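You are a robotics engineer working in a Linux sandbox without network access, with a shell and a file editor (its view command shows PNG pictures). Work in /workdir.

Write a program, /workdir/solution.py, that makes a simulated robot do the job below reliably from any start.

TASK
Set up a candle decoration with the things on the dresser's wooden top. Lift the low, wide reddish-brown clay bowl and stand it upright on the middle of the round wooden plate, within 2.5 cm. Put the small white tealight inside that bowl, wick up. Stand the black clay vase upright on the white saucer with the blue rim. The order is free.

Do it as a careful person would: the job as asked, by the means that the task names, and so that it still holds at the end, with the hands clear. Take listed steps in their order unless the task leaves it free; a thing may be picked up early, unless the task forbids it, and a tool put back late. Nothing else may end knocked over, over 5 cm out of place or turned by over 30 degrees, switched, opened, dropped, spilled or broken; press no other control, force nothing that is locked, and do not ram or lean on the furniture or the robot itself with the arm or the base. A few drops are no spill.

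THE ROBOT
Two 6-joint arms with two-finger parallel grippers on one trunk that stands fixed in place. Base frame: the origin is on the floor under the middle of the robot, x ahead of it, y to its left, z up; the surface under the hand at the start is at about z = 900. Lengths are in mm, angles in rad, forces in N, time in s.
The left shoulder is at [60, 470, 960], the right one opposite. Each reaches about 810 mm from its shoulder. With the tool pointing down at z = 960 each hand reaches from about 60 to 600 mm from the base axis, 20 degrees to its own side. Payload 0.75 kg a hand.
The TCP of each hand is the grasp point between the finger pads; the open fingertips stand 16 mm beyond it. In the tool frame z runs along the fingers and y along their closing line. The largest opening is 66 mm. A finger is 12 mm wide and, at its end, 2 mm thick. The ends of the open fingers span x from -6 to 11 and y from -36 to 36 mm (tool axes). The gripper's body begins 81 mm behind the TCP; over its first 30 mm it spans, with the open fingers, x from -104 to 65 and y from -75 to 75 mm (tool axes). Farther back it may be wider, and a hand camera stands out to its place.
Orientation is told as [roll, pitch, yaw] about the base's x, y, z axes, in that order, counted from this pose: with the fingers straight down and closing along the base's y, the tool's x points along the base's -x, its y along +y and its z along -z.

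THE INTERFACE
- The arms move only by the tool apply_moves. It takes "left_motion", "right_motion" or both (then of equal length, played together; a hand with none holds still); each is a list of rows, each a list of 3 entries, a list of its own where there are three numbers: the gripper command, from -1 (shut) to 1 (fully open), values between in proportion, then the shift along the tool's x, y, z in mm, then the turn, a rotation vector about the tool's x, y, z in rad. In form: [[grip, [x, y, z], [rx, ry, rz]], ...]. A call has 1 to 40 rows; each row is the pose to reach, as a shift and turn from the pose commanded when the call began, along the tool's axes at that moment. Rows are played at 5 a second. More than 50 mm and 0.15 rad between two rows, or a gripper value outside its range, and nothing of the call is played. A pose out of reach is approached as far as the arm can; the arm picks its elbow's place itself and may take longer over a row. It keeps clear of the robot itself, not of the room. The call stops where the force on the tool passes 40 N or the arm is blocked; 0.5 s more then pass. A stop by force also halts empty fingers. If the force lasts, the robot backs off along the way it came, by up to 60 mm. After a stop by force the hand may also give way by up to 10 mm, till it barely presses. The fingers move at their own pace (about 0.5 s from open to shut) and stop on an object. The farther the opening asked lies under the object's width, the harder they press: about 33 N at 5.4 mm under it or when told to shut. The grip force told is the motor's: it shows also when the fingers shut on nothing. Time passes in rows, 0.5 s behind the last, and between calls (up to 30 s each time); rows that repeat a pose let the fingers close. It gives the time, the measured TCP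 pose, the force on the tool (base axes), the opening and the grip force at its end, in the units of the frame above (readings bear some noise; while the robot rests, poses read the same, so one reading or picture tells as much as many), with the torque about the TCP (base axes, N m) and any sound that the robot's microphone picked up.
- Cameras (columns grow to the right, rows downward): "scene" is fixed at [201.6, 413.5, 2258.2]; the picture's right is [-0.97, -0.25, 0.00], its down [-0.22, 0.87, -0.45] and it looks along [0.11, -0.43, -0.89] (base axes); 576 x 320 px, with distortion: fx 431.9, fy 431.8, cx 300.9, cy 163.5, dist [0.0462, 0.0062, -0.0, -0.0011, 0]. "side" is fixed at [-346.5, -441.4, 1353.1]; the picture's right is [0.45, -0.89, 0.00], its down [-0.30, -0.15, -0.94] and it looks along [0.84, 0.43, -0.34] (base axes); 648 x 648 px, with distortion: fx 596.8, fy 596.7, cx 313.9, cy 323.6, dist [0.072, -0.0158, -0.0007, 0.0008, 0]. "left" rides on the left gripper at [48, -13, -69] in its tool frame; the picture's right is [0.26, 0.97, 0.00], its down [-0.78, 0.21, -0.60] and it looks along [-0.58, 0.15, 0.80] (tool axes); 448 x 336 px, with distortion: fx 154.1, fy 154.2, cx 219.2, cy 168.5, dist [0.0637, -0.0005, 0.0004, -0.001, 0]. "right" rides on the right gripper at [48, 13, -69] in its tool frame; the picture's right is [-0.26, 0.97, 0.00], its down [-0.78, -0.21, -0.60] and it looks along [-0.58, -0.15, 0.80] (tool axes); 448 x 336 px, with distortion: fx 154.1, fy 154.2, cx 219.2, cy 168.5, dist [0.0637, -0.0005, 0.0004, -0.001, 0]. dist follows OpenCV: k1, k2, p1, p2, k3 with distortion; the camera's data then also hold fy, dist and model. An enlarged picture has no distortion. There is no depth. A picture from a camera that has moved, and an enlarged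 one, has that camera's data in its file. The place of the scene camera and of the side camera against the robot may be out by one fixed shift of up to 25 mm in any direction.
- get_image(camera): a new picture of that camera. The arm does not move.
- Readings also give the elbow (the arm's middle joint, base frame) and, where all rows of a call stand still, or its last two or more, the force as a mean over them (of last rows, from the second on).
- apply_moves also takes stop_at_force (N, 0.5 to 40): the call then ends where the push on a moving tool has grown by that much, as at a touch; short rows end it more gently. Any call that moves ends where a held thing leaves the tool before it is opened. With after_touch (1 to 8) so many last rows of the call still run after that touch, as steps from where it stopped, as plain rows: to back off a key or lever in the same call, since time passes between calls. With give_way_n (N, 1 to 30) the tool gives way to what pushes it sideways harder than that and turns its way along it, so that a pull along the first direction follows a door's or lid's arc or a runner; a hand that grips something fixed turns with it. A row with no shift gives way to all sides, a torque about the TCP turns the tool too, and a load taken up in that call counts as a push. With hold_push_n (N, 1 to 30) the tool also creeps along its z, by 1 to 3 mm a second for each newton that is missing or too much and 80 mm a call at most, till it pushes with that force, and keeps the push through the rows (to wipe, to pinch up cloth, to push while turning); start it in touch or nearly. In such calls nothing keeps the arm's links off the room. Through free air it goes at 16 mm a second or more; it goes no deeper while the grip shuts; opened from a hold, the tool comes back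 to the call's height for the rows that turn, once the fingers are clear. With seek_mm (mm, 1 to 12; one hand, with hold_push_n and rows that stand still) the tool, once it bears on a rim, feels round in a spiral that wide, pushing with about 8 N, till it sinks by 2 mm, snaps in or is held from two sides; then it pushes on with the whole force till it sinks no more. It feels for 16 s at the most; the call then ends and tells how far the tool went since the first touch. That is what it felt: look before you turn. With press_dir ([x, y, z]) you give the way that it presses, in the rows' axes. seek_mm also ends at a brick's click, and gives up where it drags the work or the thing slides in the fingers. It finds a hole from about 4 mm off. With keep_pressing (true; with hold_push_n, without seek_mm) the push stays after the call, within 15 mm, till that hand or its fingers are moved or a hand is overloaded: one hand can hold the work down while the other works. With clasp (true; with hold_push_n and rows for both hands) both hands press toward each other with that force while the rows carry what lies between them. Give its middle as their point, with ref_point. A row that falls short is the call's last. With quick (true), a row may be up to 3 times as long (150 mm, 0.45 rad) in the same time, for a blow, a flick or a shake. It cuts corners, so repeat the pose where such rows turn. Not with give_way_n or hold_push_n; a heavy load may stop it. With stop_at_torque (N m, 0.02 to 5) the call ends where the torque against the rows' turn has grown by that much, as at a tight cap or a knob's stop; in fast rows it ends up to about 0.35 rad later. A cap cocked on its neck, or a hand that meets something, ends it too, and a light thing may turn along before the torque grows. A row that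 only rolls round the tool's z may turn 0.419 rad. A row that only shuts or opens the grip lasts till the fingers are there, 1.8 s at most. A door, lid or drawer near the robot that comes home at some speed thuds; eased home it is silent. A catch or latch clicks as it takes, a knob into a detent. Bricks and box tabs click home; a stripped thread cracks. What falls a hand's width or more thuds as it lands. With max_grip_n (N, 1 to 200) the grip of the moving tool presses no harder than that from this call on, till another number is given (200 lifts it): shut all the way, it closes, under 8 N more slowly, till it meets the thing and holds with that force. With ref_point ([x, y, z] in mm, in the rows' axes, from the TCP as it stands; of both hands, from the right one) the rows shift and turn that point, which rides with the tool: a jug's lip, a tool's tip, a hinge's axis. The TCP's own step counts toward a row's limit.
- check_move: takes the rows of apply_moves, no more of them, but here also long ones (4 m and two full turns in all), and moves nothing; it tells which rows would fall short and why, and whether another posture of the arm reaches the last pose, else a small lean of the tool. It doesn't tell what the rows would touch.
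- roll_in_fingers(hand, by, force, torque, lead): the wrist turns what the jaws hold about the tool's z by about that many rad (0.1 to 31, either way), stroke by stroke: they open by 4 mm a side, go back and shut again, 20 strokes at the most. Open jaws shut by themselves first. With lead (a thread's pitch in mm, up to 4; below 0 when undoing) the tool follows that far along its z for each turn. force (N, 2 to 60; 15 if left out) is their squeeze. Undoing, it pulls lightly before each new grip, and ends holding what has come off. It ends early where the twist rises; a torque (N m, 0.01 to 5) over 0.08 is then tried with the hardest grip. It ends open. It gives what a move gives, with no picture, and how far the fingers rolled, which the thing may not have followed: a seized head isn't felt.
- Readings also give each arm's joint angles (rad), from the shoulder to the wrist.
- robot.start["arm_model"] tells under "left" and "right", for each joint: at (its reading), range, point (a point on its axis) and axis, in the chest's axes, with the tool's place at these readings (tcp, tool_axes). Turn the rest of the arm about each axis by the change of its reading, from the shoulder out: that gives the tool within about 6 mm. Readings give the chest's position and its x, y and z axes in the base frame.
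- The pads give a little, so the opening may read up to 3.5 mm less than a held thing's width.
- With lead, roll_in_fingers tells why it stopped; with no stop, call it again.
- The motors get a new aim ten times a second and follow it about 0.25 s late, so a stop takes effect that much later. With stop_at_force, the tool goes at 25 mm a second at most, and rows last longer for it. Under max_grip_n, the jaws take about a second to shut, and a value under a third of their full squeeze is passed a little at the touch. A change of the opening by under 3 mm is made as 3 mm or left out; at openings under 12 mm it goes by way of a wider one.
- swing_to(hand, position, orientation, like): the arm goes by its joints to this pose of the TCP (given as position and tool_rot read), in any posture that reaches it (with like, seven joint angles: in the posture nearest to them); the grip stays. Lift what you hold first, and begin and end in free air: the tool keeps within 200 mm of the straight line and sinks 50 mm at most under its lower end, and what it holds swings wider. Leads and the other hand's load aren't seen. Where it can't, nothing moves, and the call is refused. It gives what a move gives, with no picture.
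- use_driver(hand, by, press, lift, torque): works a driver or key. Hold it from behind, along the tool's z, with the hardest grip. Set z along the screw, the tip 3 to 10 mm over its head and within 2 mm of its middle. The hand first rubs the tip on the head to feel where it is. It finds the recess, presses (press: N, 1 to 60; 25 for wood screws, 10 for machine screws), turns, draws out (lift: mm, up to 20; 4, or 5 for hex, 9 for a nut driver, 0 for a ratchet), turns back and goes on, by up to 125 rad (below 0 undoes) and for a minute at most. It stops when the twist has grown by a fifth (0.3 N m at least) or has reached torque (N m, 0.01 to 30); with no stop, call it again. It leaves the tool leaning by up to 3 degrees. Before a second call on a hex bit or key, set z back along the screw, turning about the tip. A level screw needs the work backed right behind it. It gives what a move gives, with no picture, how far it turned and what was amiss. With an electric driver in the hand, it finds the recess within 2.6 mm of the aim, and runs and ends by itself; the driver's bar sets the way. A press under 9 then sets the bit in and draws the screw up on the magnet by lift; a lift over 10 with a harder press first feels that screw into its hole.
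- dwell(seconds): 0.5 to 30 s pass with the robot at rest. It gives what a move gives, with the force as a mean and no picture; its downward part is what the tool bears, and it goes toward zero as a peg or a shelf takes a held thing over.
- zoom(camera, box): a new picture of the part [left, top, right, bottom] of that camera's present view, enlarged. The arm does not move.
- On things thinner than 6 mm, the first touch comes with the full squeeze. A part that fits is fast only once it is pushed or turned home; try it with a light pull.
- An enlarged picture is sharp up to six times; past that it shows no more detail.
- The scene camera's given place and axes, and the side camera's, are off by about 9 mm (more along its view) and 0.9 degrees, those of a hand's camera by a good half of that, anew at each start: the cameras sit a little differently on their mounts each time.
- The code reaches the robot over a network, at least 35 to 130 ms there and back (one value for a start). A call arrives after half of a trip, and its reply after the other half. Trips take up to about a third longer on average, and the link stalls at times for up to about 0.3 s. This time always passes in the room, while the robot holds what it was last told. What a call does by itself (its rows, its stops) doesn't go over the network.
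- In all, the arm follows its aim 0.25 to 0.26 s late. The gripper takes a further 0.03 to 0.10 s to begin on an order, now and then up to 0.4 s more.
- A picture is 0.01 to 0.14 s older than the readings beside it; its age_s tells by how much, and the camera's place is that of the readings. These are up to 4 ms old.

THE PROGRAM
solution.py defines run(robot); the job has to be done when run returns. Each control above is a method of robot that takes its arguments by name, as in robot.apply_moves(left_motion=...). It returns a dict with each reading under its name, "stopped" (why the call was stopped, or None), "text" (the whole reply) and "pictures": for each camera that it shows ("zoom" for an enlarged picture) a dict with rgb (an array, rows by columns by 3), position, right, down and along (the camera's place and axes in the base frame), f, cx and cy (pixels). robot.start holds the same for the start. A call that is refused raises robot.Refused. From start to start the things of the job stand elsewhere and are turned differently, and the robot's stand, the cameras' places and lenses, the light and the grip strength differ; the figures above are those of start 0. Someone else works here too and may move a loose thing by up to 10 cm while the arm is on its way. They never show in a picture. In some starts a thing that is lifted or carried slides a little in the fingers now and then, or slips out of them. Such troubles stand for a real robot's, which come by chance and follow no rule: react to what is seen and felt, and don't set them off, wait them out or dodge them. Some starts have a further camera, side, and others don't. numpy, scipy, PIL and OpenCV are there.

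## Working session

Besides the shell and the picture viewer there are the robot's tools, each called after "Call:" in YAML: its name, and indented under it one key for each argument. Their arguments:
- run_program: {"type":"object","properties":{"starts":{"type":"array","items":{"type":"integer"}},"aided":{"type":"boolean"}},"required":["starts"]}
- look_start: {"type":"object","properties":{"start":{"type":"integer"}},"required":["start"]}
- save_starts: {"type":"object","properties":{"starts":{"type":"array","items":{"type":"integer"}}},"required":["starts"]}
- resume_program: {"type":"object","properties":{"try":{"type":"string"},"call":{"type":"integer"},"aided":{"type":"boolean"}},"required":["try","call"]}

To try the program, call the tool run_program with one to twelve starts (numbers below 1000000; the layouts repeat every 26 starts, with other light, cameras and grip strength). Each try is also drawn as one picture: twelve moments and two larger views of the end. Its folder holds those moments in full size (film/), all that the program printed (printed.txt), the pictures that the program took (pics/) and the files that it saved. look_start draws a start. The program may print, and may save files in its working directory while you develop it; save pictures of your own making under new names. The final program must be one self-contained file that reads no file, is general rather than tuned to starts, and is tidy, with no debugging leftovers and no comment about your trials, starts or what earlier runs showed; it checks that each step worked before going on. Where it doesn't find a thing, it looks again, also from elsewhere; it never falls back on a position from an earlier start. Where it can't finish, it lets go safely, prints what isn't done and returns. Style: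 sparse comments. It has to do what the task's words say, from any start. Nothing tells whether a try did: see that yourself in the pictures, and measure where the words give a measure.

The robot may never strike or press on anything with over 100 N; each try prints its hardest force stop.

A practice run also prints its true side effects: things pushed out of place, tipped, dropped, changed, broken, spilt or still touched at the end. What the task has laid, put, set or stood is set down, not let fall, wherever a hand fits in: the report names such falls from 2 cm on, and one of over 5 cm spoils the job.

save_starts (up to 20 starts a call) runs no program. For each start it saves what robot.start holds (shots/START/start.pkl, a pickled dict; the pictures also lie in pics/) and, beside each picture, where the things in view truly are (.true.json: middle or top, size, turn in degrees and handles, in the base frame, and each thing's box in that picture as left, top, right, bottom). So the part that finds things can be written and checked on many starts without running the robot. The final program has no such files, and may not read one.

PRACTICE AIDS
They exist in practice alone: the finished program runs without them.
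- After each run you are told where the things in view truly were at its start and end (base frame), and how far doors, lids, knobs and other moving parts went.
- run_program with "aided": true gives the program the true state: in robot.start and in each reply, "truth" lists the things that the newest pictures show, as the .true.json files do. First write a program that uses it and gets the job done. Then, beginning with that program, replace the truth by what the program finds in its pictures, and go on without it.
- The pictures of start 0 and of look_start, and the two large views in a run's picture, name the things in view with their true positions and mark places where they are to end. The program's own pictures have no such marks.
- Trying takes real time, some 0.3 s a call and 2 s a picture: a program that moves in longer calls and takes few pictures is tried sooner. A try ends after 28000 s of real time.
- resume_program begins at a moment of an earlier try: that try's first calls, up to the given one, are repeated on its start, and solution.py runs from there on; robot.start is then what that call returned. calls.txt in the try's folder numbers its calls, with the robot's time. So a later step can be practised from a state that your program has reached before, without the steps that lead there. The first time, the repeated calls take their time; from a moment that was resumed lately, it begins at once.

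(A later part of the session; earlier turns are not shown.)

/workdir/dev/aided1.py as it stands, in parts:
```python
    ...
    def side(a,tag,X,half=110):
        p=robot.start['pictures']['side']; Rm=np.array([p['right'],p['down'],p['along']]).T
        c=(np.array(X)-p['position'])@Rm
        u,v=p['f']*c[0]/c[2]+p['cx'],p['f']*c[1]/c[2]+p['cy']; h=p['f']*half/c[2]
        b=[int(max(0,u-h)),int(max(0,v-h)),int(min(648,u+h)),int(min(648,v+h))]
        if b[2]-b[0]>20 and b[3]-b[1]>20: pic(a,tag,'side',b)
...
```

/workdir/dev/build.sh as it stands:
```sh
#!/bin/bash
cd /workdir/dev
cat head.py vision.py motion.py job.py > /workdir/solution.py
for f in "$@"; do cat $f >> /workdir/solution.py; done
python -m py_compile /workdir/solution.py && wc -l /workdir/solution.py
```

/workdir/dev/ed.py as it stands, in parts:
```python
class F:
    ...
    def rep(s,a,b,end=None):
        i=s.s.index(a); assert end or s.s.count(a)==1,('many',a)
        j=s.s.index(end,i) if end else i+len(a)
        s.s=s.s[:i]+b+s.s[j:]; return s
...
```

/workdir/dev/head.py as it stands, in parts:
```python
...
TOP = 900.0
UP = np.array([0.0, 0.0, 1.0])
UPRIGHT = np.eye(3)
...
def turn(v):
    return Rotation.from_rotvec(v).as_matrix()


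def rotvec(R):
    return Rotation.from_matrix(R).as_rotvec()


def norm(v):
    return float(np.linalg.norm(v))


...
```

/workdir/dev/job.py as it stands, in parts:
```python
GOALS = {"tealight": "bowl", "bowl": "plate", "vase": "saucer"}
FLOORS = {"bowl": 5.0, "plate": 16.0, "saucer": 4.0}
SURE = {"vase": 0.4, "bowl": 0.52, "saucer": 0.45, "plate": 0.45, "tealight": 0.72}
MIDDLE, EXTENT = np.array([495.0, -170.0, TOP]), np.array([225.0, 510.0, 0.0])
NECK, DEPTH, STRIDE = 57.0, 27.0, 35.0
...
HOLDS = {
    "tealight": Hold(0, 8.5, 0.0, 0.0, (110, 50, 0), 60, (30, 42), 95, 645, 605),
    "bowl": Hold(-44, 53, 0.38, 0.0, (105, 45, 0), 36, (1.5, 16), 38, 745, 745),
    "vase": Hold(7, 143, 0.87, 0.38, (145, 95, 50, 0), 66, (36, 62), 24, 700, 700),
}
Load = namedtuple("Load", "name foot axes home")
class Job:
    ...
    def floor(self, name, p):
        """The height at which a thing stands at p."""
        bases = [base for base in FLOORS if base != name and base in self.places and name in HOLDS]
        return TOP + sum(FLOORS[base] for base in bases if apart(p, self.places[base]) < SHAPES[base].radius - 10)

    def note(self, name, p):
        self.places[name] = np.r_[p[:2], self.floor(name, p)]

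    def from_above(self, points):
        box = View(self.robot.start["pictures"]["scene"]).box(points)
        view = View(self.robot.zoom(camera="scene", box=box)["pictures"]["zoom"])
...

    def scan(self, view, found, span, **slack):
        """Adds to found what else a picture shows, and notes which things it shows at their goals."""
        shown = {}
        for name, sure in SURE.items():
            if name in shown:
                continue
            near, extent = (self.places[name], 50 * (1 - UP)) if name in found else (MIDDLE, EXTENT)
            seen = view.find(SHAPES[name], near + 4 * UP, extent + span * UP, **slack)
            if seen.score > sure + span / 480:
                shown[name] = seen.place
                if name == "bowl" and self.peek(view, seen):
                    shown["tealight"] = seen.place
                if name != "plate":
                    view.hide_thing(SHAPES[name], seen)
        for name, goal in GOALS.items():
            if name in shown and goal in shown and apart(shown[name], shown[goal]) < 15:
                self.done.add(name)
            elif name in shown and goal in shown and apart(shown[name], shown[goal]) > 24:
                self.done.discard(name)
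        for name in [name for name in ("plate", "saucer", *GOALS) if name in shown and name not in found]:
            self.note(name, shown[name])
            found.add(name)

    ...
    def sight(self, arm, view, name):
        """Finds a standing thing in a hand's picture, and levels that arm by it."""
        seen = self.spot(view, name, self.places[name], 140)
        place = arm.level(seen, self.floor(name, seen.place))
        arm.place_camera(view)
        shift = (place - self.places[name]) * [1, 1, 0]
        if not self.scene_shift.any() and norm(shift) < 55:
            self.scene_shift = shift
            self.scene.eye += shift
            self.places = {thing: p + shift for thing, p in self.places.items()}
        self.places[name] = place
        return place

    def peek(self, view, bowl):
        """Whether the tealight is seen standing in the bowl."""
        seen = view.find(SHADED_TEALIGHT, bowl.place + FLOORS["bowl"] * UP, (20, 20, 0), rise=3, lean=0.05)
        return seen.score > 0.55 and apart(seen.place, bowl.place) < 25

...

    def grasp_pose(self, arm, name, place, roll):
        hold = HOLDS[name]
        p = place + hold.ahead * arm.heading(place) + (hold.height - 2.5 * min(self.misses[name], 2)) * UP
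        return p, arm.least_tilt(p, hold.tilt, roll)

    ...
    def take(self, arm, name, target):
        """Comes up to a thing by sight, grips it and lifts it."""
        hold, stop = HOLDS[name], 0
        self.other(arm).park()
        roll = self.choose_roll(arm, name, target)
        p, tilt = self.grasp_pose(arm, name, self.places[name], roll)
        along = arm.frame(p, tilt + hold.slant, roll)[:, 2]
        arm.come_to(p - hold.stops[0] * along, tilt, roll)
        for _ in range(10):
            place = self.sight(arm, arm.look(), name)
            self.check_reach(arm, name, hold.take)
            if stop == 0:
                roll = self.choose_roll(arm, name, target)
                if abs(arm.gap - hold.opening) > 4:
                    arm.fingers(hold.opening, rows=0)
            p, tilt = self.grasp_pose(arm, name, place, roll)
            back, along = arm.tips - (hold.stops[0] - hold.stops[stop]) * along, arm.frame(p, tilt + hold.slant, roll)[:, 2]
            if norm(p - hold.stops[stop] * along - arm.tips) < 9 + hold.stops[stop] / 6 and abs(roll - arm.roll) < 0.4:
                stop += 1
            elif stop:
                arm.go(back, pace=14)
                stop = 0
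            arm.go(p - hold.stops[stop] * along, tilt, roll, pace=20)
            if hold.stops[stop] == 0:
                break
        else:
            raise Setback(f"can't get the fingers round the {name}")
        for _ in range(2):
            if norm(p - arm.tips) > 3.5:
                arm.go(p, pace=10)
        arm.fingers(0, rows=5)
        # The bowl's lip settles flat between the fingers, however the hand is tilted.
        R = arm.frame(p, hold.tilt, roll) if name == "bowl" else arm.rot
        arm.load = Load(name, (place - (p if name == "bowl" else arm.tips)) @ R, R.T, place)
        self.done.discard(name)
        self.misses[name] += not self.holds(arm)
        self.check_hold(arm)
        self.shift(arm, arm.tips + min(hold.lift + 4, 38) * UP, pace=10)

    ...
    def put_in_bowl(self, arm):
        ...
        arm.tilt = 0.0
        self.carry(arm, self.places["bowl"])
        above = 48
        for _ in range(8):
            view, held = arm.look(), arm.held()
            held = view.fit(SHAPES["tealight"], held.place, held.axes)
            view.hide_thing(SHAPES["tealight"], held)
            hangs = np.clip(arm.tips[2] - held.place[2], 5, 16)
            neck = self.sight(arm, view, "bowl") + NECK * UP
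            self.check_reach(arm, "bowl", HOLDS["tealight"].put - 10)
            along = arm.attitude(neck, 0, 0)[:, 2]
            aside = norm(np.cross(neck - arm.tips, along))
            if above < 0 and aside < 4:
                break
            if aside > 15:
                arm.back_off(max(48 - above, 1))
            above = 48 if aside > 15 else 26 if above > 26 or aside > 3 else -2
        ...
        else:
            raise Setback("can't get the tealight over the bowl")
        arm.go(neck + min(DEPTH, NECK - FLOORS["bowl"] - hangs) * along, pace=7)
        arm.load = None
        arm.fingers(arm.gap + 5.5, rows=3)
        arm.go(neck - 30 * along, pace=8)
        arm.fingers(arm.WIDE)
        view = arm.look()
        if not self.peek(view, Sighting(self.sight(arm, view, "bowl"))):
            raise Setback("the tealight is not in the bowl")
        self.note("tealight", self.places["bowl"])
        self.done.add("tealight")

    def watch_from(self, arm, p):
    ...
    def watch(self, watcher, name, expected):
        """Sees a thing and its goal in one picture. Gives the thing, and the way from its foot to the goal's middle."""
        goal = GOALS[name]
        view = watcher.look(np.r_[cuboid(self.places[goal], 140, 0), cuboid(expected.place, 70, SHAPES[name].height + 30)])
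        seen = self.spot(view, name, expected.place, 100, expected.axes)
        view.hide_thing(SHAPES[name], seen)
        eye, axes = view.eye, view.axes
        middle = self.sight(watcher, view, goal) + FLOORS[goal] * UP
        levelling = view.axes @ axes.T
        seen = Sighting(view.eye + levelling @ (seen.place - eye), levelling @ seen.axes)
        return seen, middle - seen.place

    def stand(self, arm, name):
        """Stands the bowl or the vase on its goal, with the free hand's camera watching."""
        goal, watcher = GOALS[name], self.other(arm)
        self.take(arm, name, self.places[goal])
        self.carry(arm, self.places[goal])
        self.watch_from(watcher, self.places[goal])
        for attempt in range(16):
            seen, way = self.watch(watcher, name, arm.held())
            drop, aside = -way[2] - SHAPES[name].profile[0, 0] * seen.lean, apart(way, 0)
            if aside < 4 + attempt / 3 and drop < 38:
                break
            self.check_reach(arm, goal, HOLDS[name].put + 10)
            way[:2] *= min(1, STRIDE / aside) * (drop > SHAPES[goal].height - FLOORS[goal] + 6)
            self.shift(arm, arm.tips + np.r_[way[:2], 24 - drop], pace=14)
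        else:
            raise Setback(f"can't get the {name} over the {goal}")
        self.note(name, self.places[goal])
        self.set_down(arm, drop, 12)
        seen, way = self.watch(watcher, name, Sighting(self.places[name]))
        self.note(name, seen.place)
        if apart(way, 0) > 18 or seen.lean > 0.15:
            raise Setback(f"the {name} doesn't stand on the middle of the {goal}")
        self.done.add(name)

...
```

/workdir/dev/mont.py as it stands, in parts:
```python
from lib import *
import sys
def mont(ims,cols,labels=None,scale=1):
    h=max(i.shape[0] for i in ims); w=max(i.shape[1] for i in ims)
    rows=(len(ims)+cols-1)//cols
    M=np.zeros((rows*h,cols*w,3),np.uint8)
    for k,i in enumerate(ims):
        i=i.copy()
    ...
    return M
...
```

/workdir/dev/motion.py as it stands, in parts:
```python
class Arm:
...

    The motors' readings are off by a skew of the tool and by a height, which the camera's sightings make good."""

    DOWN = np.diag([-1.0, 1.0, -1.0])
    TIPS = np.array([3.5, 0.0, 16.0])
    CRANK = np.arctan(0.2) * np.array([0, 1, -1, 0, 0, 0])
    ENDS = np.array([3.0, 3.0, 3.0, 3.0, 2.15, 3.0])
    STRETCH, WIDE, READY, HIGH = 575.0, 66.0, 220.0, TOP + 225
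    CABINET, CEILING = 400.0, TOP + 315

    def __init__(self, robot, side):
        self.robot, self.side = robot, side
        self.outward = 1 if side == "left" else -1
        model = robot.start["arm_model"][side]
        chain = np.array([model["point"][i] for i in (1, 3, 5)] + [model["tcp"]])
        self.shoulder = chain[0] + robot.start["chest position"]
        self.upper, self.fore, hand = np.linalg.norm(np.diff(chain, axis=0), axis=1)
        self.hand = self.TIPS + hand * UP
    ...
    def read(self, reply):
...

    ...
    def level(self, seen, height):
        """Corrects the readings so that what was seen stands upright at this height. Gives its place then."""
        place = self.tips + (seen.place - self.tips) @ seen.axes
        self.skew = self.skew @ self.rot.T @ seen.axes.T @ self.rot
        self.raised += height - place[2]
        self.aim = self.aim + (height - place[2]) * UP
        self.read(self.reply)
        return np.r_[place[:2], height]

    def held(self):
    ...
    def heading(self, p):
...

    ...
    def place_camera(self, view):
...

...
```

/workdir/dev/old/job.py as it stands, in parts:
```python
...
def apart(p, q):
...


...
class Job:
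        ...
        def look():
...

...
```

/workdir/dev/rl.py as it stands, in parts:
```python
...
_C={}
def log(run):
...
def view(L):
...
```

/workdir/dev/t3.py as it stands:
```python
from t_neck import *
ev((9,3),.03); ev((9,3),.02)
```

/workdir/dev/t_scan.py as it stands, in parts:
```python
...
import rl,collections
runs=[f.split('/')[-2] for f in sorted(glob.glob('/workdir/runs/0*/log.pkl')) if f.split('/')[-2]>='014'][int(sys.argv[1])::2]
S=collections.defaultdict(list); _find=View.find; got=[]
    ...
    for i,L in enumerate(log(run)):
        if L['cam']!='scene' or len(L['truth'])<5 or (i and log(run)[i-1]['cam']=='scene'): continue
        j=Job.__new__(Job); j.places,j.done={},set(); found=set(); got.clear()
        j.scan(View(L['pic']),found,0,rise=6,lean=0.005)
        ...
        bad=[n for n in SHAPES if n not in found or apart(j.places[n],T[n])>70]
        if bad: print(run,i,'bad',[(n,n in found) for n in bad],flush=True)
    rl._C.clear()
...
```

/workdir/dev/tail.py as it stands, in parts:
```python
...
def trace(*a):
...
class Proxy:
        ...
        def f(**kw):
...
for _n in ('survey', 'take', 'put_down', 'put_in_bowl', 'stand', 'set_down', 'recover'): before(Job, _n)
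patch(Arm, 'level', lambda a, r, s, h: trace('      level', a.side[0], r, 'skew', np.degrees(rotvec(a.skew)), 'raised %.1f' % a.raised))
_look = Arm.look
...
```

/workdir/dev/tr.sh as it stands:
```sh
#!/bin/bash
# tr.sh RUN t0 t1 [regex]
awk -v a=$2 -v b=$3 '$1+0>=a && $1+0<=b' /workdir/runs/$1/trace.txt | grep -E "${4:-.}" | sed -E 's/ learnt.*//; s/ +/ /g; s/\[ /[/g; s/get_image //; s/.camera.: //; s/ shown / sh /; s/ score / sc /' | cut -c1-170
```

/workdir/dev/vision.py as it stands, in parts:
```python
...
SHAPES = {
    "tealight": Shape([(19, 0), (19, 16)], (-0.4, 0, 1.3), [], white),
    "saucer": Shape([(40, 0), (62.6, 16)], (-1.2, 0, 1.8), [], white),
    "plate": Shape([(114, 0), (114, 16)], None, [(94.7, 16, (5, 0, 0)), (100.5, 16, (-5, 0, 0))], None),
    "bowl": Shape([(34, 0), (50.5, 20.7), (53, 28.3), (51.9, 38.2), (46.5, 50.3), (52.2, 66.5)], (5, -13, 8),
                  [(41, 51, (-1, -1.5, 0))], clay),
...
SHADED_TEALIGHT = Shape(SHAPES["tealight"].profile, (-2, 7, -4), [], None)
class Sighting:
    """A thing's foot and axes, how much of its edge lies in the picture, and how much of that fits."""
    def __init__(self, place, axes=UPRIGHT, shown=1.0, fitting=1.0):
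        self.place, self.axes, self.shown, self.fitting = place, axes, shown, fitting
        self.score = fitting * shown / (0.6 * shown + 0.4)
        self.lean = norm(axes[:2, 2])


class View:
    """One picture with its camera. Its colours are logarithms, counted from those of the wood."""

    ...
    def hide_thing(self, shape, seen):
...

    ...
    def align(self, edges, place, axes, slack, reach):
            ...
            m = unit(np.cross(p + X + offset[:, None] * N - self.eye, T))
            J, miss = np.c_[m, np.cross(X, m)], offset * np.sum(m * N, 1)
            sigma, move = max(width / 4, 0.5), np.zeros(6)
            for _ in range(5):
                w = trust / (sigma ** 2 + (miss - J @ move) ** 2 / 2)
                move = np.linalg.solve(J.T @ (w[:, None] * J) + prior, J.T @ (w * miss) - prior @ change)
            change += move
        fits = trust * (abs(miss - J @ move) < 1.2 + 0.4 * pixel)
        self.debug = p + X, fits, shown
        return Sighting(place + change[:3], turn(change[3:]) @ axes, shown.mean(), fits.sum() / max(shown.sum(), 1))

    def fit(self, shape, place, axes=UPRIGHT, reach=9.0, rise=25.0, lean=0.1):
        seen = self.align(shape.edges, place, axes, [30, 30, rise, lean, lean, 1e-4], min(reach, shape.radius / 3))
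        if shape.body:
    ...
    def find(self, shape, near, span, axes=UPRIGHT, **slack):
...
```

View /workdir/view/a.png

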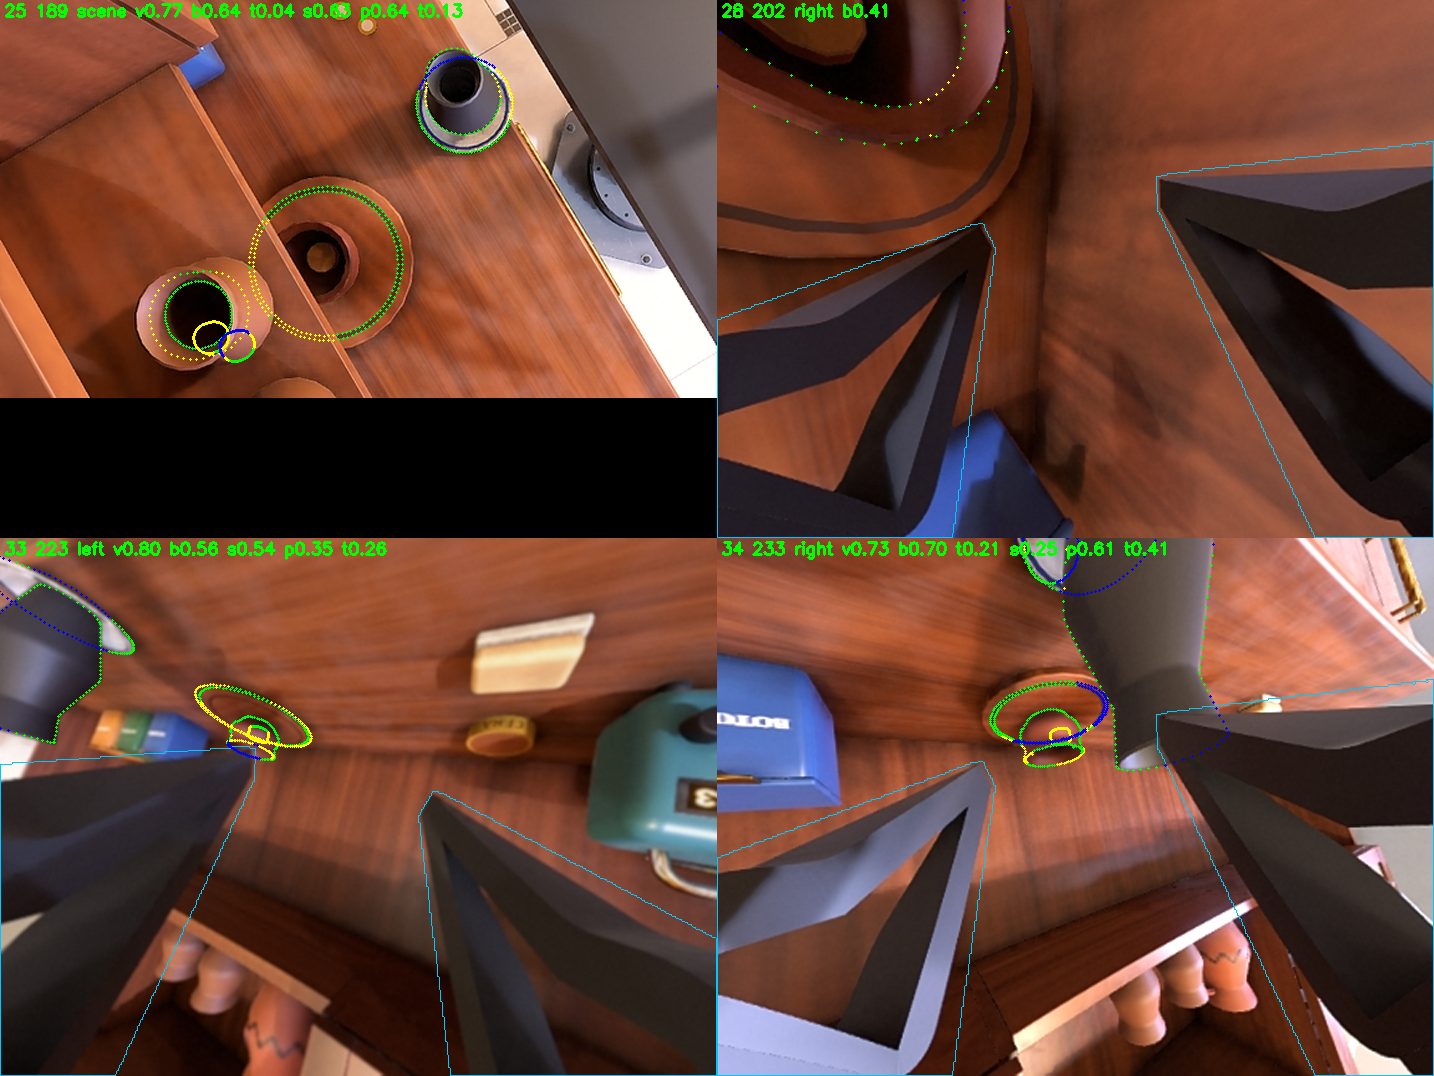

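```bash
cd /workdir; dev/tr.sh 019_start25 55 145 'seen bowl|seen plate|SETB|##|SURV|true (bowl|tealight)|TEXT|fingers|touch' | cut -c1-140| head -70; echo; dev/tr.sh 019_start16 75 95 'seen tea|SETB|##|true (bowl|tealight)|TEXT|fingers|go' | cut -c1-140; echo;  dev/tr.sh 019_start19 20 33 'seen tea|SETB|##|true (bowl|tealight)|TEXT|fingers|go' | cut -c1-140
```

```text
 63.9 seen bowl [457.9 150. 895.3] lean [-0.1 -2.3] sh 0.98 fit 0.89 sc 0.89 err [1.9 5. -4.7]
 65.2 fingers l 36 -> 35.5 0.1 miss [0.9 0. -1.1]
 66.7 seen bowl [454.4 149.4 900.7] lean [1.8 1. ] sh 0.80 fit 0.95 sc 0.87 err [-1.6 4.4 0.7]
 70.7 true bowl [460.0, 160.0, 936.0] 5 [897.0, 976.0]
 70.7 true tealight [466.0, 161.0, 916.0] 5 [906.0, 926.0]
 70.7 fingers l 0 -> 4.8 33.1 miss [0.1 -0.5 -1.3]
 72.5 true bowl [460.0, 160.0, 974.0] 5 [934.0, 1014.0]
 72.5 true tealight [465.0, 161.0, 954.0] 5 [944.0, 964.0]
 77.0 true bowl [487.0, 72.0, 941.0] 16 [891.0, 992.0]
 77.0 true tealight [486.0, 77.0, 919.0] 16 [905.0, 932.0]
 77.0 TEXT stopped in row 19 (left hand): the held thing left the tool; the commanded pose is now the measured one
 77.7 SETBACK the left arm was held up: stopped in row 19 (left hand): the held thing left the tool; the commanded pose is now the measured 
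 77.7 ## recover
 79.5 fingers l 30 -> 30.4 0.1 miss [0.2 0.3 -0.2]
 92.2 fingers l 66.0 -> 65.5 0.0 miss [-0.6 -0.3 -0.3]
 92.2 ## survey
 92.2 seen bowl [484.9 76.7 895. ] lean [-0.1 -0. ] sh 1.00 fit 0.65 sc 0.65 err [-3.1 4.7 4. ]
 92.2 seen plate [563.8 -45. 882.6] lean [-0.1 -0. ] sh 0.90 fit 0.53 sc 0.50 err [0.8 5. -17.4]
 92.2 SURVEYED ['tealight'] {'plate': [564, -45, 900], 'saucer': [423, -195, 900], 'tealight': [485, 77, 900], 'bowl': [485, 77, 900], 'vase
 92.2 ## stand right bowl
 92.2 ## take right bowl [563.8 -45. 900. ]
 105.5 seen bowl [489.5 62.1 905.5] lean [-14.9 -7.2] sh 0.97 fit 0.87 sc 0.85 err [1.5 -9.9 14.5]
 106.8 fingers r 36 -> 36.0 0.0 miss [-0.4 0.8 2.5]
 108.7 seen bowl [479. 88.9 885.4] lean [-1. -0.7] sh 0.92 fit 0.85 sc 0.82 err [-9. 16.9 -5.6]
 115.3 true bowl [481.0, 89.0, 946.0] 25 [886.0, 1006.0]
 115.3 true tealight [481.0, 91.0, 923.0] 25 [905.0, 941.0]
 115.3 fingers r 0 -> 4.1 32.7 miss [1.6 -1.2 3.1]
 116.9 true bowl [481.0, 90.0, 987.0] 27 [927.0, 1048.0]
 116.9 true tealight [482.0, 93.0, 964.0] 27 [946.0, 983.0]
 121.5 true bowl [557.0, -58.0, 985.0] 26 [925.0, 1045.0]
 121.5 true tealight [557.0, -56.0, 962.0] 26 [944.0, 980.0]
 127.6 seen bowl [569.5 -62.5 951.6] lean [-3.9 -23.6] sh 1.00 fit 0.72 sc 0.72 err [12.5 -3.5 26.6]
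 127.6 seen plate [567.8 -53.1 893.7] lean [1. -0.8] sh 0.79 fit 1.00 sc 0.90 err [4.8 -3.1 -6.3]
 129.9 true bowl [554.0, -50.0, 980.0] 26 [920.0, 1040.0]
 129.9 true tealight [554.0, -48.0, 957.0] 26 [939.0, 975.0]
 129.9 seen bowl [560.5 -50.2 951.8] lean [0.3 -19.2] sh 1.00 fit 0.68 sc 0.68 err [6.5 -0.2 31.8]
 129.9 seen plate [564.8 -55.6 898.8] lean [0.1 0.1] sh 0.77 fit 1.00 sc 0.89 err [1.8 -5.6 -1.2]
 131.9 true bowl [558.0, -56.0, 978.0] 25 [918.0, 1038.0]
 131.9 true tealight [559.0, -54.0, 955.0] 25 [937.0, 973.0]
 131.9 seen bowl [566.1 -57.1 949.9] lean [-0.6 -20.1] sh 1.00 fit 0.71 sc 0.71 err [8.1 -1.1 31.9]
 131.9 seen plate [564.8 -55.4 899.3] lean [0. 0.] sh 0.78 fit 1.00 sc 0.90 err [1.8 -5.4 -0.7]
 131.9 ## set_down right 22.972615342553258 12
 133.5 true bowl [559.0, -56.0, 971.0] 26 [911.0, 1031.0]
 133.5 true tealight [559.0, -53.0, 948.0] 26 [930.0, 966.0]
 134.2 true bowl [558.0, -54.0, 967.0] 25 [907.0, 1027.0]
 134.2 true tealight [559.0, -52.0, 944.0] 25 [926.0, 962.0]
 135.0 true bowl [558.0, -54.0, 961.0] 25 [901.0, 1020.0]
 135.0 true tealight [559.0, -52.0, 938.0] 25 [920.0, 955.0]
 135.8 touch r [521.5 -78.5 965.4] lowest 935.4 F [-8. -9. 1.]
 137.9 true bowl [569.0, -72.0, 950.0] 0 [916.0, 983.0]
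 137.9 true tealight [563.0, -63.0, 929.0] 0 [921.0, 937.0]
 137.9 fingers r 36 -> 35.9 0.0 miss [-1.2 0.4 -0.6]
 140.3 seen bowl [568.9 -74. 916.1] lean [0.4 0.1] sh 1.00 fit 0.86 sc 0.86 err [-0.1 -2. 0.1]
 140.3 seen plate [564.4 -54.2 898.5] lean [0.1 0.1] sh 0.76 fit 1.00 sc 0.89 err [1.4 -4.2 -1.5]
 140.3 SETBACK the bowl doesn't stand on the middle of the plate
 140.3 ## recover

 75.3 fingers r 66.0 -> 65.8 0.1 miss [1.3 -2.9 -1.1]
 79.3 go l [170.8 279.9 1125. ] tilt 16 roll 12 w 409 miss [0.3 -0.6 -1. ] F 11 gap 66.0
 86.9 go l [351.2 -30.3 1014.3] tilt 19 roll 12 w 575 miss [0.1 -1.3 4.4] F 18 gap 66.0
 86.9 seen tealight [366.3 -57.3 903.3] lean [-0.6 0.4] sh 1.00 fit 1.00 sc 1.00 err [-3.7 -5.3 3.3]
 88.2 fingers l 60 -> 60.0 0.1 miss [-0.5 -0.6 2.5]
 89.6 true tealight [363.0, -49.0, 908.0] 0 [900.0, 916.0]
 89.6 go l [360.1 -44.4 956.6] tilt 16 roll 12 w 576 miss [-0.4 -1.7 4.8] F 26 gap 60.0
 89.6 true tealight [329.0, -36.0, 908.0] 0 [900.0, 916.0]
 89.6 seen tealight [353.7 -49.9 897.8] lean [-0.2 -0.2] sh 1.00 fit 1.00 sc 0.89 err [24.7 -13.9 -2.2]
 91.3 true tealight [319.0, -33.0, 908.0] 0 [900.0, 916.0]
 91.3 go l [353.5 -49.7 908.5] tilt 12 roll 12 w 575 miss [-0.7 0.7 -2.7] F 7 gap 60.0
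 93.5 fingers l 0 -> 0.0 25.8 miss [-1.5 1.2 -5.5]
 93.5 SETBACK the tealight is not in the fingers
 93.5 ## recover

 22.2 go l [299.6 -31.7 1018.1] tilt 14 roll 0 w 576 miss [-0.5 -0.7 1.9] F 11 gap 66.1
 22.2 seen tealight [290. 4.2 899.5] lean [-0.1 0.6] sh 0.67 fit 1.00 sc 0.84 err [-7. 11.2 -0.5]
 23.6 fingers l 60 -> 60.0 0.1 miss [-0.8 -1.1 2.7]
 25.0 go l [291.2 4.5 1018.5] tilt 5 roll 0 w 575 miss [-0.4 0.2 1.7] F 12 gap 60.0
 25.0 seen tealight [293.2 3.4 903. ] lean [0.1 0.8] sh 1.00 fit 1.00 sc 1.00 err [-3.8 10.4 3. ]
 27.4 go l [294.8 3.1 958.5] tilt 0 roll 0 w 570 miss [0.8 -0.6 0.4] F 8 gap 60.0
 27.4 seen tealight [296.3 3.6 900.1] lean [0.1 0.6] sh 1.00 fit 1.00 sc 1.00 err [-0.7 10.6 0.1]
 29.4 true tealight [322.0, -86.0, 908.0] 0 [900.0, 916.0]
 29.4 go l [296.9 3.5 908.5] tilt 0 roll 0 w 557 miss [-1.7 0.1 0.2] F 7 gap 60.0
 31.6 fingers l 0 -> 0.0 18.6 miss [-2.5 -0. 0.5]
 31.6 SETBACK the tealight is not in the fingers
 31.6 ## recover
```

```bash
cd /workdir/dev && python - <<'EOF'
from ed import F
with F('vision.py') as f:
    f.rep('''        self.debug = p + X, fits, shown
        return Sighting(place + change[:3], turn(change[3:]) @ axes, shown.mean(), fits.sum() / max(shown.sum(), 1))
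''','''        self.debug = p + X, fits, shown
        kinds = np.unique(W[:, 0], return_inverse=True)[1]
        shares = np.bincount(kinds, fits + 0.02 * fits.sum() / max(shown.sum(), 1)) / np.bincount(kinds, shown + 0.02)
        return Sighting(place + change[:3], turn(change[3:]) @ axes, shown.mean(), shares.prod() ** (1 / len(shares)))
''')
with F('motion.py') as f:
    f.rep('''        """Corrects the readings so that what was seen stands upright at this height. Gives its place then."""
        place = self.tips + (seen.place - self.tips) @ seen.axes
        self.skew = self.skew @ self.rot.T @ seen.axes.T @ self.rot
        self.raised += height - place[2]
        self.aim = self.aim + (height - place[2]) * UP
        self.read(self.reply)
        return np.r_[place[:2], height]
''','''        """Corrects the readings so that what was seen stands upright at this height, unless it truly leans."""
        skew = self.skew @ self.rot.T @ seen.axes.T @ self.rot
        if norm(rotvec(skew)) > self.MOST_SKEW:
            return seen
        place = self.tips + (seen.place - self.tips) @ seen.axes
        self.skew, self.raised = skew, self.raised + height - place[2]
        self.aim = self.aim + (height - place[2]) * UP
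        self.read(self.reply)
        return Sighting(np.r_[place[:2], height])
''')
    f.rep('''    CABINET, CEILING = 400.0, TOP + 315
''','''    CABINET, CEILING, MOST_SKEW = 400.0, TOP + 315, 0.2
''')
with F('job.py') as f:
    f.rep('''"bowl": 0.52,''','''"bowl": 0.5,''')
    f.rep('''        self.places[name] = np.r_[p[:2], self.floor(name, p)]
''','''        self.places[name] = np.r_[p[:2], self.floor(name, p)]
        if name == "bowl" and "tealight" in self.done:
            self.note("tealight", p)
''')
    f.rep('''    def scan(self, view, found, span, **slack):''','''    def look_for(self, view, name, anywhere, span, **slack):
        """A thing in a picture, or None. Away from where it was last, it has to be seen more surely."""
        fits = []
        if name in self.places:
            fits.append((0.12, view.find(SHAPES[name], self.places[name], (40, 40, span), **slack)))
        if anywhere:
            fits.append((-0.1 * (name in self.done), view.find(SHAPES[name], MIDDLE + 4 * UP, EXTENT + span * UP, **slack)))
        favour, seen = max(fits, key=lambda fit: fit[0] + fit[1].score)
        return seen if favour + seen.score > SURE[name] + span / 480 else None

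    def scan(self, view, found, span, **slack):''')
    f.rep('''        for name, sure in SURE.items():
''','''        for name in SURE:
            seen = name not in shown and self.look_for(view, name, name not in found, span, **slack)
            if seen:
                shown[name] = seen.place
                if name == "bowl" and self.peek(view, seen):
                    shown["tealight"] = seen.place
                if name != "plate":
                    view.hide_thing(SHAPES[name], seen)
        for name, goal in GOALS.items():
            if {name, goal} <= shown.keys() and not {name, goal} <= found:
                if apart(shown[name], shown[goal]) < 15:
                    self.done.add(name)
                elif apart(shown[name], shown[goal]) > 24:
                    self.done.discard(name)
''','''        for name in [name for name in ("plate",''')
EOF
sed -n '/def scan/,/def survey/p' job.py; cat ed.py
```

```text
    def scan(self, view, found, span, **slack):
        """Adds to found what else a picture shows, and notes which things it shows at their goals."""
        shown = {}
        for name in SURE:
            seen = name not in shown and self.look_for(view, name, name not in found, span, **slack)
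            if seen:
                shown[name] = seen.place
                if name == "bowl" and self.peek(view, seen):
                    shown["tealight"] = seen.place
                if name != "plate":
                    view.hide_thing(SHAPES[name], seen)
        for name, goal in GOALS.items():
            if {name, goal} <= shown.keys() and not {name, goal} <= found:
                if apart(shown[name], shown[goal]) < 15:
                    self.done.add(name)
                elif apart(shown[name], shown[goal]) > 24:
                    self.done.discard(name)
        for name in [name for name in ("plate", "saucer", *GOALS) if name in shown and name not in found]:
            self.note(name, shown[name])
            found.add(name)

    def survey(self):
class F:
    def __init__(s,name): s.name='/workdir/dev/'+name; s.s=open(s.name).read()
    def rep(s,a,b,end=None):
        i=s.s.index(a); assert end or s.s.count(a)==1,('many',a)
        j=s.s.index(end,i) if end else i+len(a)
        s.s=s.s[:i]+b+s.s[j:]; return s
    def __enter__(s): return s
    def __exit__(s,t,*a):
        if t is None: open(s.name,'w').write(s.s)
```

```bash
cd /workdir/dev && python - <<'EOF'
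from ed import F
with F('job.py') as f:
    f.rep('''        place = arm.level(seen, self.floor(name, seen.place))
        arm.place_camera(view)
        shift = (place - self.places[name]) * [1, 1, 0]
''','''        seen = arm.level(seen, self.floor(name, seen.place))
        arm.place_camera(view)
        shift = (seen.place - self.places[name]) * [1, 1, 0]
''')
    f.rep('''        self.places[name] = place
        return place
''','''        self.note(name, seen.place)
        return seen
''')
    f.rep('''    def grasp_pose(self, arm, name, place, roll):
        hold = HOLDS[name]
        p = place + hold.ahead * arm.heading(place) + (hold.height - 2.5 * min(self.misses[name], 2)) * UP
''','''    def grasp_pose(self, arm, name, place, roll, axes=UPRIGHT):
        hold = HOLDS[name]
        p = place + axes @ (hold.ahead * arm.heading(place) + (hold.height - 2.5 * min(self.misses[name], 2)) * UP)
''')
    f.rep('''            place = self.sight(arm, arm.look(), name)
            self.check_reach''','''            seen = self.sight(arm, arm.look(), name)
            self.check_reach''')
    f.rep('''            p, tilt = self.grasp_pose(arm, name, place, roll)
            back,''','''            p, tilt = self.grasp_pose(arm, name, seen.place, roll, seen.axes)
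            back,''')
    f.rep('''        arm.load = Load(name, (place - (p if name == "bowl" else arm.tips)) @ R, R.T, place)
''','''        arm.load = Load(name, (seen.place - (p if name == "bowl" else arm.tips)) @ R, R.T @ seen.axes, self.places[name])
''')
    f.rep('''neck = self.sight(arm, view, "bowl") + NECK * UP''','''neck = self.sight(arm, view, "bowl").at(NECK)''')
    f.rep('''self.peek(view, Sighting(self.sight(arm, view, "bowl")))''','''self.peek(view, self.sight(arm, view, "bowl"))''')
    f.rep('''middle = self.sight(watcher, view, goal) + FLOORS[goal] * UP''','''middle = self.sight(watcher, view, goal).at(FLOORS[goal])''')
    f.rep('''view.find(SHADED_TEALIGHT, bowl.place + FLOORS["bowl"] * UP, (20, 20, 0), rise=3, lean=0.05)''','''view.find(SHADED_TEALIGHT, bowl.at(FLOORS["bowl"]), (20, 20, 0), rise=3, lean=0.05)''')
    f.rep('''        self.note("tealight", self.places["bowl"])
        self.done.add("tealight")
''','''        self.note("tealight", self.places["bowl"])
        self.done.add("tealight")
''')
with F('vision.py') as f:
    f.rep('''        self.lean = norm(axes[:2, 2])
''','''        self.lean = norm(axes[:2, 2])

    def at(self, height):
        return self.place + height * self.axes[:, 2]
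''')
with F('tail.py') as f:
    f.rep("trace('      level', a.side[0], r, ","trace('      level' if r is not s else '      LEANS', a.side[0], r.place, ")
EOF
grep -n "sight(" job.py; grep -n "level\|sight\|spot\|def " mock.py | head -40; python t3.py; sed -i "s/j.places,j.done={},set(); found=set()/j.places,j.done=({n:np.r_[t[0][:2],t[2][0]] for n,t in L['truth'].items()} if i>8 else {}),set(); found=set()/" t_scan.py; sed -i "s/if L\['cam'\]!='scene' or len(L\['truth'\])<5 or (i and log(run)\[i-1\]\['cam'\]=='scene'): continue/if L['cam']!='scene' or len(L['truth'])<5: continue/; s/if bad: print/if bad and (log(run)[i-1]['cam']!='scene' or any(n in found for n in bad)): print/" t_scan.py;  export OMP_NUM_THREADS=1; (timeout 500 python t_scan.py 0 > /tmp/s0.txt 2>&1 &); timeout 500 python t_scan.py 1 > /tmp/s1.txt 2>&1; sleep 45; cut -c1-200 /tmp/s0.txt /tmp/s1.txt
```

```text
118:    def sight(self, arm, view, name):
190:            seen = self.sight(arm, arm.look(), name)
295:        self.sight(arm, arm.look(), name)
307:            neck = self.sight(arm, view, "bowl").at(NECK)
326:        if not self.peek(view, self.sight(arm, view, "bowl")):
344:        middle = self.sight(watcher, view, goal).at(FLOORS[goal])
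11:    def __init__(s,k,mover=None):
17:    def low(s,k,v,note=''):
19:    def floor(s,n,p): return TOP+sum(FLOORS[b] for b in FLOORS if b!=n and apart(p,s.P[b])<SHAPES[b].radius-10)
20:    def reply(s):
27:    def step(s,h,p,R,g):
58:    def apply_moves(s,**kw):
64:    def swing_to(s,hand,position,orientation,like): s.pose[hand]=s.meas[hand]=(np.array(position),Rotation.from_euler('xyz',orientation).as_matrix()@Arm.DOWN); s.t+=.8; return s.reply()
65:    def get_image(s,camera): s.pics+=1; return dict(pictures={camera:s.start['pictures'][camera]})
66:    def zoom(s,camera,box):
68:def find(v,shape,near,span=(40,40,40),axes=None,**k):
76:def wrap(name):
78:    def new(j,arm,*a):
83:def trial(k,mover=None):
107
(9, 3) 0.03 25 mean [-0.5 -0.2  1.3] xy rms 1.9 max 7.8 z sd 1.8 max 10.7 lean rms 1.9 max 6.3 fit mean 0.91 min 0.77 score min 0.66
(9, 3) 0.02 25 mean [-0.2 -0.2  1.4] xy rms 2.1 max 8.7 z sd 1.9 max 10.7 lean rms 1.0 max 2.4 fit mean 0.91 min 0.74 score min 0.67
019_start16 2 bad [('plate', False)]
019_start16 42 bad [('plate', False)]
('bowl', False) 6 [(0.19, '15_5:32'), (0.09, '19_16:15'), (0.07, '19_16:4'), (0.06, '15_5:31')]
('bowl', True) 78 [(0.0, '14_3:25'), (0.0, '15_5:31'), (0.0, '15_5:32'), (0.0, '19_16:15')]
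('peek', False) 23 [(0.33, '19_16:16'), (0.33, '15_21:2'), (0.32, '19_25:2'), (0.32, '17_13:2')]
('peek', True) 21 [(0.7, '15_5:30'), (0.71, '19_16:43'), (0.72, '19_16:42'), (0.75, '19_16:44')]
('plate', False) 2 [(0.17, '19_25:20'), (0.16, '15_5:31')]
('plate', True) 82 [(0.0, '19_25:20'), (0.01, '15_5:31'), (0.28, '15_5:32'), (0.28, '15_5:32')]
('saucer', False) 5 [(0.08, '19_16:5'), (0.08, '19_16:45'), (0.07, '19_16:16'), (0.06, '15_5:32')]
('saucer', True) 79 [(0.0, '15_5:32'), (0.0, '19_25:21'), (0.01, '19_16:45'), (0.03, '19_16:16')]
('tealight', False) 6 [(0.41, '14_3:25'), (0.37, '15_5:31'), (0.11, '19_16:15'), (0.1, '15_5:32')]
('tealight', True) 36 [(0.0, '14_3:25'), (0.0, '15_5:31'), (0.0, '15_5:32'), (0.0, '19_16:15')]
('vase', False) 5 [(0.25, '19_16:45'), (0.23, '19_16:5'), (0.21, '19_16:16'), (0.17, '19_25:21')]
('vase', True) 79 [(0.0, '15_5:32'), (0.0, '19_16:16'), (0.0, '19_16:45'), (0.0, '19_25:21')]
015_start17 14 bad [('saucer', False)]
015_start17 31 bad [('saucer', False)]
015_start17 44 bad [('saucer', False)]
015_start35 21 bad [('saucer', False)]
015_start35 29 bad [('saucer', False)]
018_start14 2 bad [('tealight', False)]
018_start16 2 bad [('plate', False)]
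('bowl', False) 15 [(0.33, '15_35:23'), (0.26, '18_14:3'), (0.25, '15_35:24'), (0.21, '15_35:32')]
('bowl', True) 140 [(0.0, '15_17:16'), (0.0, '15_17:34'), (0.0, '15_17:46'), (0.0, '15_35:24')]
('peek', False) 27 [(0.45, '19_19:6'), (0.43, '17_17:2'), (0.43, '15_17:2'), (0.42, '18_14:18')]
('peek', True) 45 [(0.0, '15_17:33'), (0.55, '19_15:27'), (0.66, '15_35:21'), (0.66, '15_35:22')]
('plate', False) 6 [(0.21, '18_14:4'), (0.18, '15_35:32'), (0.18, '15_35:24'), (0.18, '15_17:46')]
('plate', True) 149 [(0.0, '15_17:16'), (0.0, '15_17:33'), (0.0, '15_17:46'), (0.0, '15_35:24')]
('saucer', False) 23 [(0.26, '15_35:29'), (0.26, '15_35:21'), (0.2, '15_35:32'), (0.2, '15_35:24')]
('saucer', True) 132 [(0.0, '15_17:16'), (0.0, '15_17:33'), (0.0, '15_17:46'), (0.0, '15_17:47')]
('tealight', False) 19 [(0.5, '18_14:5'), (0.46, '19_23:63'), (0.46, '19_23:58'), (0.46, '19_23:53')]
('tealight', True) 48 [(0.0, '15_17:15'), (0.0, '15_17:16'), (0.0, '15_17:33'), (0.0, '15_17:34')]
('vase', False) 14 [(0.26, '18_16:37'), (0.24, '18_14:5'), (0.23, '19_23:64'), (0.23, '18_16:5')]
('vase', True) 141 [(0.0, '15_17:16'), (0.0, '15_17:33'), (0.0, '15_17:46'), (0.0, '15_35:24')]
```

```bash
cd /workdir/dev && sed -i 's/"bowl": 0.5,/"bowl": 0.46,/' job.py && cat > t_spot.py <<'EOF'
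# replays every logged hand sighting from its own result, prints the weakest
from rl import *
import rl,collections
R=collections.defaultdict(list)
for f in sorted(glob.glob('/workdir/runs/0*/log.pkl')):
    run=f.split('/')[-2]
    if run<(sys.argv[1:] or ['014'])[0]: continue
    for i,L in enumerate(log(run)):
        if L['cam']=='scene' or not L['seen'] or 'pose0' not in L or len(L['seen'])>2: continue
        v=view(L)
        for k,(n,p,ax,sc,*_) in enumerate(L['seen']):
            if n not in L['truth'] or apart(p,np.array(L['truth'][n][0]))>45 or (n=='tealight' and k): break
            s=max((v.fit(SHAPES[n],p,ax,r) for r in (9,3)),key=lambda s:s.score)
            if not (n=='tealight' and L['load']): R[n].append((round(float(s.score),2),round(float(sc),2),run[1:].replace('start','')+':%d'%i))
            v.hide_thing(SHAPES[n],s)
    rl._C.clear()
for n,r in R.items(): print(n,len(r),'thr %.2f'%(.85*SURE[n]),sorted(r)[:6])
EOF
python t_spot.py; python mock.py 2>&1 | tail -28 | cut -c1-200
```

```text
tealight 128 thr 0.61 [(0.64, 0.6, '18_10:4'), (0.83, 0.75, '14_9:4'), (0.83, 0.82, '19_15:5'), (0.84, 0.84, '19_19:3'), (0.85, 0.61, '15_11:14'), (0.85, 0.77, '15_17:26')]
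bowl 295 thr 0.39 [(0.31, 0.32, '18_15:9'), (0.36, 0.35, '15_21:5'), (0.37, 0.31, '18_15:19'), (0.38, 0.41, '19_23:28'), (0.39, 0.34, '18_15:14'), (0.42, 0.41, '19_23:55')]
plate 82 thr 0.38 [(0.83, 0.84, '18_14:28'), (0.87, 0.87, '15_1:15'), (0.87, 0.87, '19_16:27'), (0.87, 0.87, '19_22:13'), (0.87, 0.88, '15_1:13'), (0.88, 0.87, '18_12:12')]
vase 209 thr 0.34 [(0.48, 0.47, '15_5:25'), (0.49, 0.46, '17_11:20'), (0.54, 0.54, '18_16:26'), (0.54, 0.55, '15_5:23'), (0.54, 0.55, '17_11:19'), (0.55, 0.55, '19_16:33')]
saucer 127 thr 0.38 [(0.63, 0.64, '18_7:38'), (0.76, 0.75, '17_35:22'), (0.77, 0.77, '17_17:29'), (0.78, 0.78, '17_11:25'), (0.79, 0.78, '17_11:27'), (0.79, 0.78, '17_35:19')]
0 3 [0, 1, 2] 211s 26p put_d-rt put_i-lt stand-rb stand-rv | -press=-7(take-rb)
1 3 [0, 1, 2] 159s 23p put_i-lt stand-lb stand-rv | -leanb=-15(take-lb)
2 3 [0, 1, 2] 167s 23p put_i-lt stand-lb stand-rv | cab=16(take-lb l tips [ 497.  250. 1028.] pt [ 500.  249. 1279.] cabx 515) -leant=-12(take-lt) -leanb=-16(take-lb)
3 3 [0, 2, 2] 196s 26p put_i-lt put_d-lb stand-rb stand-rv | -leant=-22(take-lt) -leanb=-10(take-rb)
4 3 [0, 1, 2] 159s 23p put_i-lt stand-lb stand-rv | 
5 3 [0, 1, 2] 212s 26p put_d-rt put_i-lt stand-rb stand-rv | -leant=-14(put_d-rt) -leanb=-14(take-rb)
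6 3 [0, 1, 3] 162s 23p put_i-lt stand-rb stand-rv | 
7 3 [0, 1, 2] 162s 23p put_i-lt stand-lb stand-rv | -leanb=-16(take-lb)
8 3 [0, 1, 2] 172s 23p put_i-lt stand-rb stand-rv | -wrist=-600() -leant=-21(take-lt)
9 3 [0, 1, 3] 146s 23p put_i-rt stand-rb stand-rv | -leant=-23(take-rt)
10 3 [0, 1, 2] 208s 26p put_d-rt put_i-lt stand-rb stand-rv | -leanb=-14(take-rb)
11 3 [0, 4, 2] 202s 26p put_d-rt put_i-lt stand-rb stand-rv | -leant=-12(take-lt)
12 3 [0, 1, 2] 154s 23p put_i-lt stand-lb stand-rv | cab=19(take-lb l tips [ 445.  215. 1024.] pt [ 448.  213. 1275.] cabx 465) -leanb=-16(take-lb)
13 3 [0, 1, 2] 169s 23p put_i-lt stand-rb stand-rv | -wrist=-604() -leanb=-11(take-rb)
14 3 [0, 1, 2] 154s 23p put_i-lt stand-lb stand-rv | -leanb=-12(take-lb)
15 3 [0, 1, 2] 161s 23p put_i-lt stand-lb stand-rv | -leant=-17(take-lt)
16 3 [0, 3, 2] 196s 26p put_d-rt put_i-lt stand-rb stand-rv | -leant=-16(take-lt)
17 3 [0, 1, 2] 202s 26p put_i-lt put_d-lb stand-rb stand-rv | cab=19(take-lb l tips [ 500.  220. 1025.] pt [ 496.  222. 1276.] cabx 515) -leanb=-13(take-rb)
19 3 [0, 1, 2] 161s 23p put_i-lt stand-rb stand-rv | 
20 3 [0, 1, 2] 167s 23p put_i-lt stand-rb stand-rv | -press=-7(take-rb) -leanb=-20(take-rb)
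21 3 [0, 1, 1] 193s 26p put_i-lt put_d-lb stand-rb stand-rv | 
22 3 [0, 1, 2] 166s 23p put_i-lt stand-lb stand-rv | -wrist=-585() cab=17(take-lb l tips [ 452.  187. 1027.] pt [ 455.  185. 1278.] cabx 465) -leanb=-14(take-lb)
23 3 [0, 1, 2] 170s 23p put_i-lt stand-rb stand-rv | -leanb=-14(take-rb)
24 3 [0, 1, 1] 159s 23p put_i-lt stand-lb stand-rv | -leant=-13(take-lt) -leanb=-14(take-lb)
25 3 [0, 1, 2] 155s 23p put_i-lt stand-lb stand-rv | -leanb=-14(take-lb)
```

```bash
cd /workdir/dev && ./build.sh tail.py && python t_tail.py 2>&1 | tail -3
```

```text
1085 /workdir/solution.py
the tealight is not where it was
aborted
end 51
```

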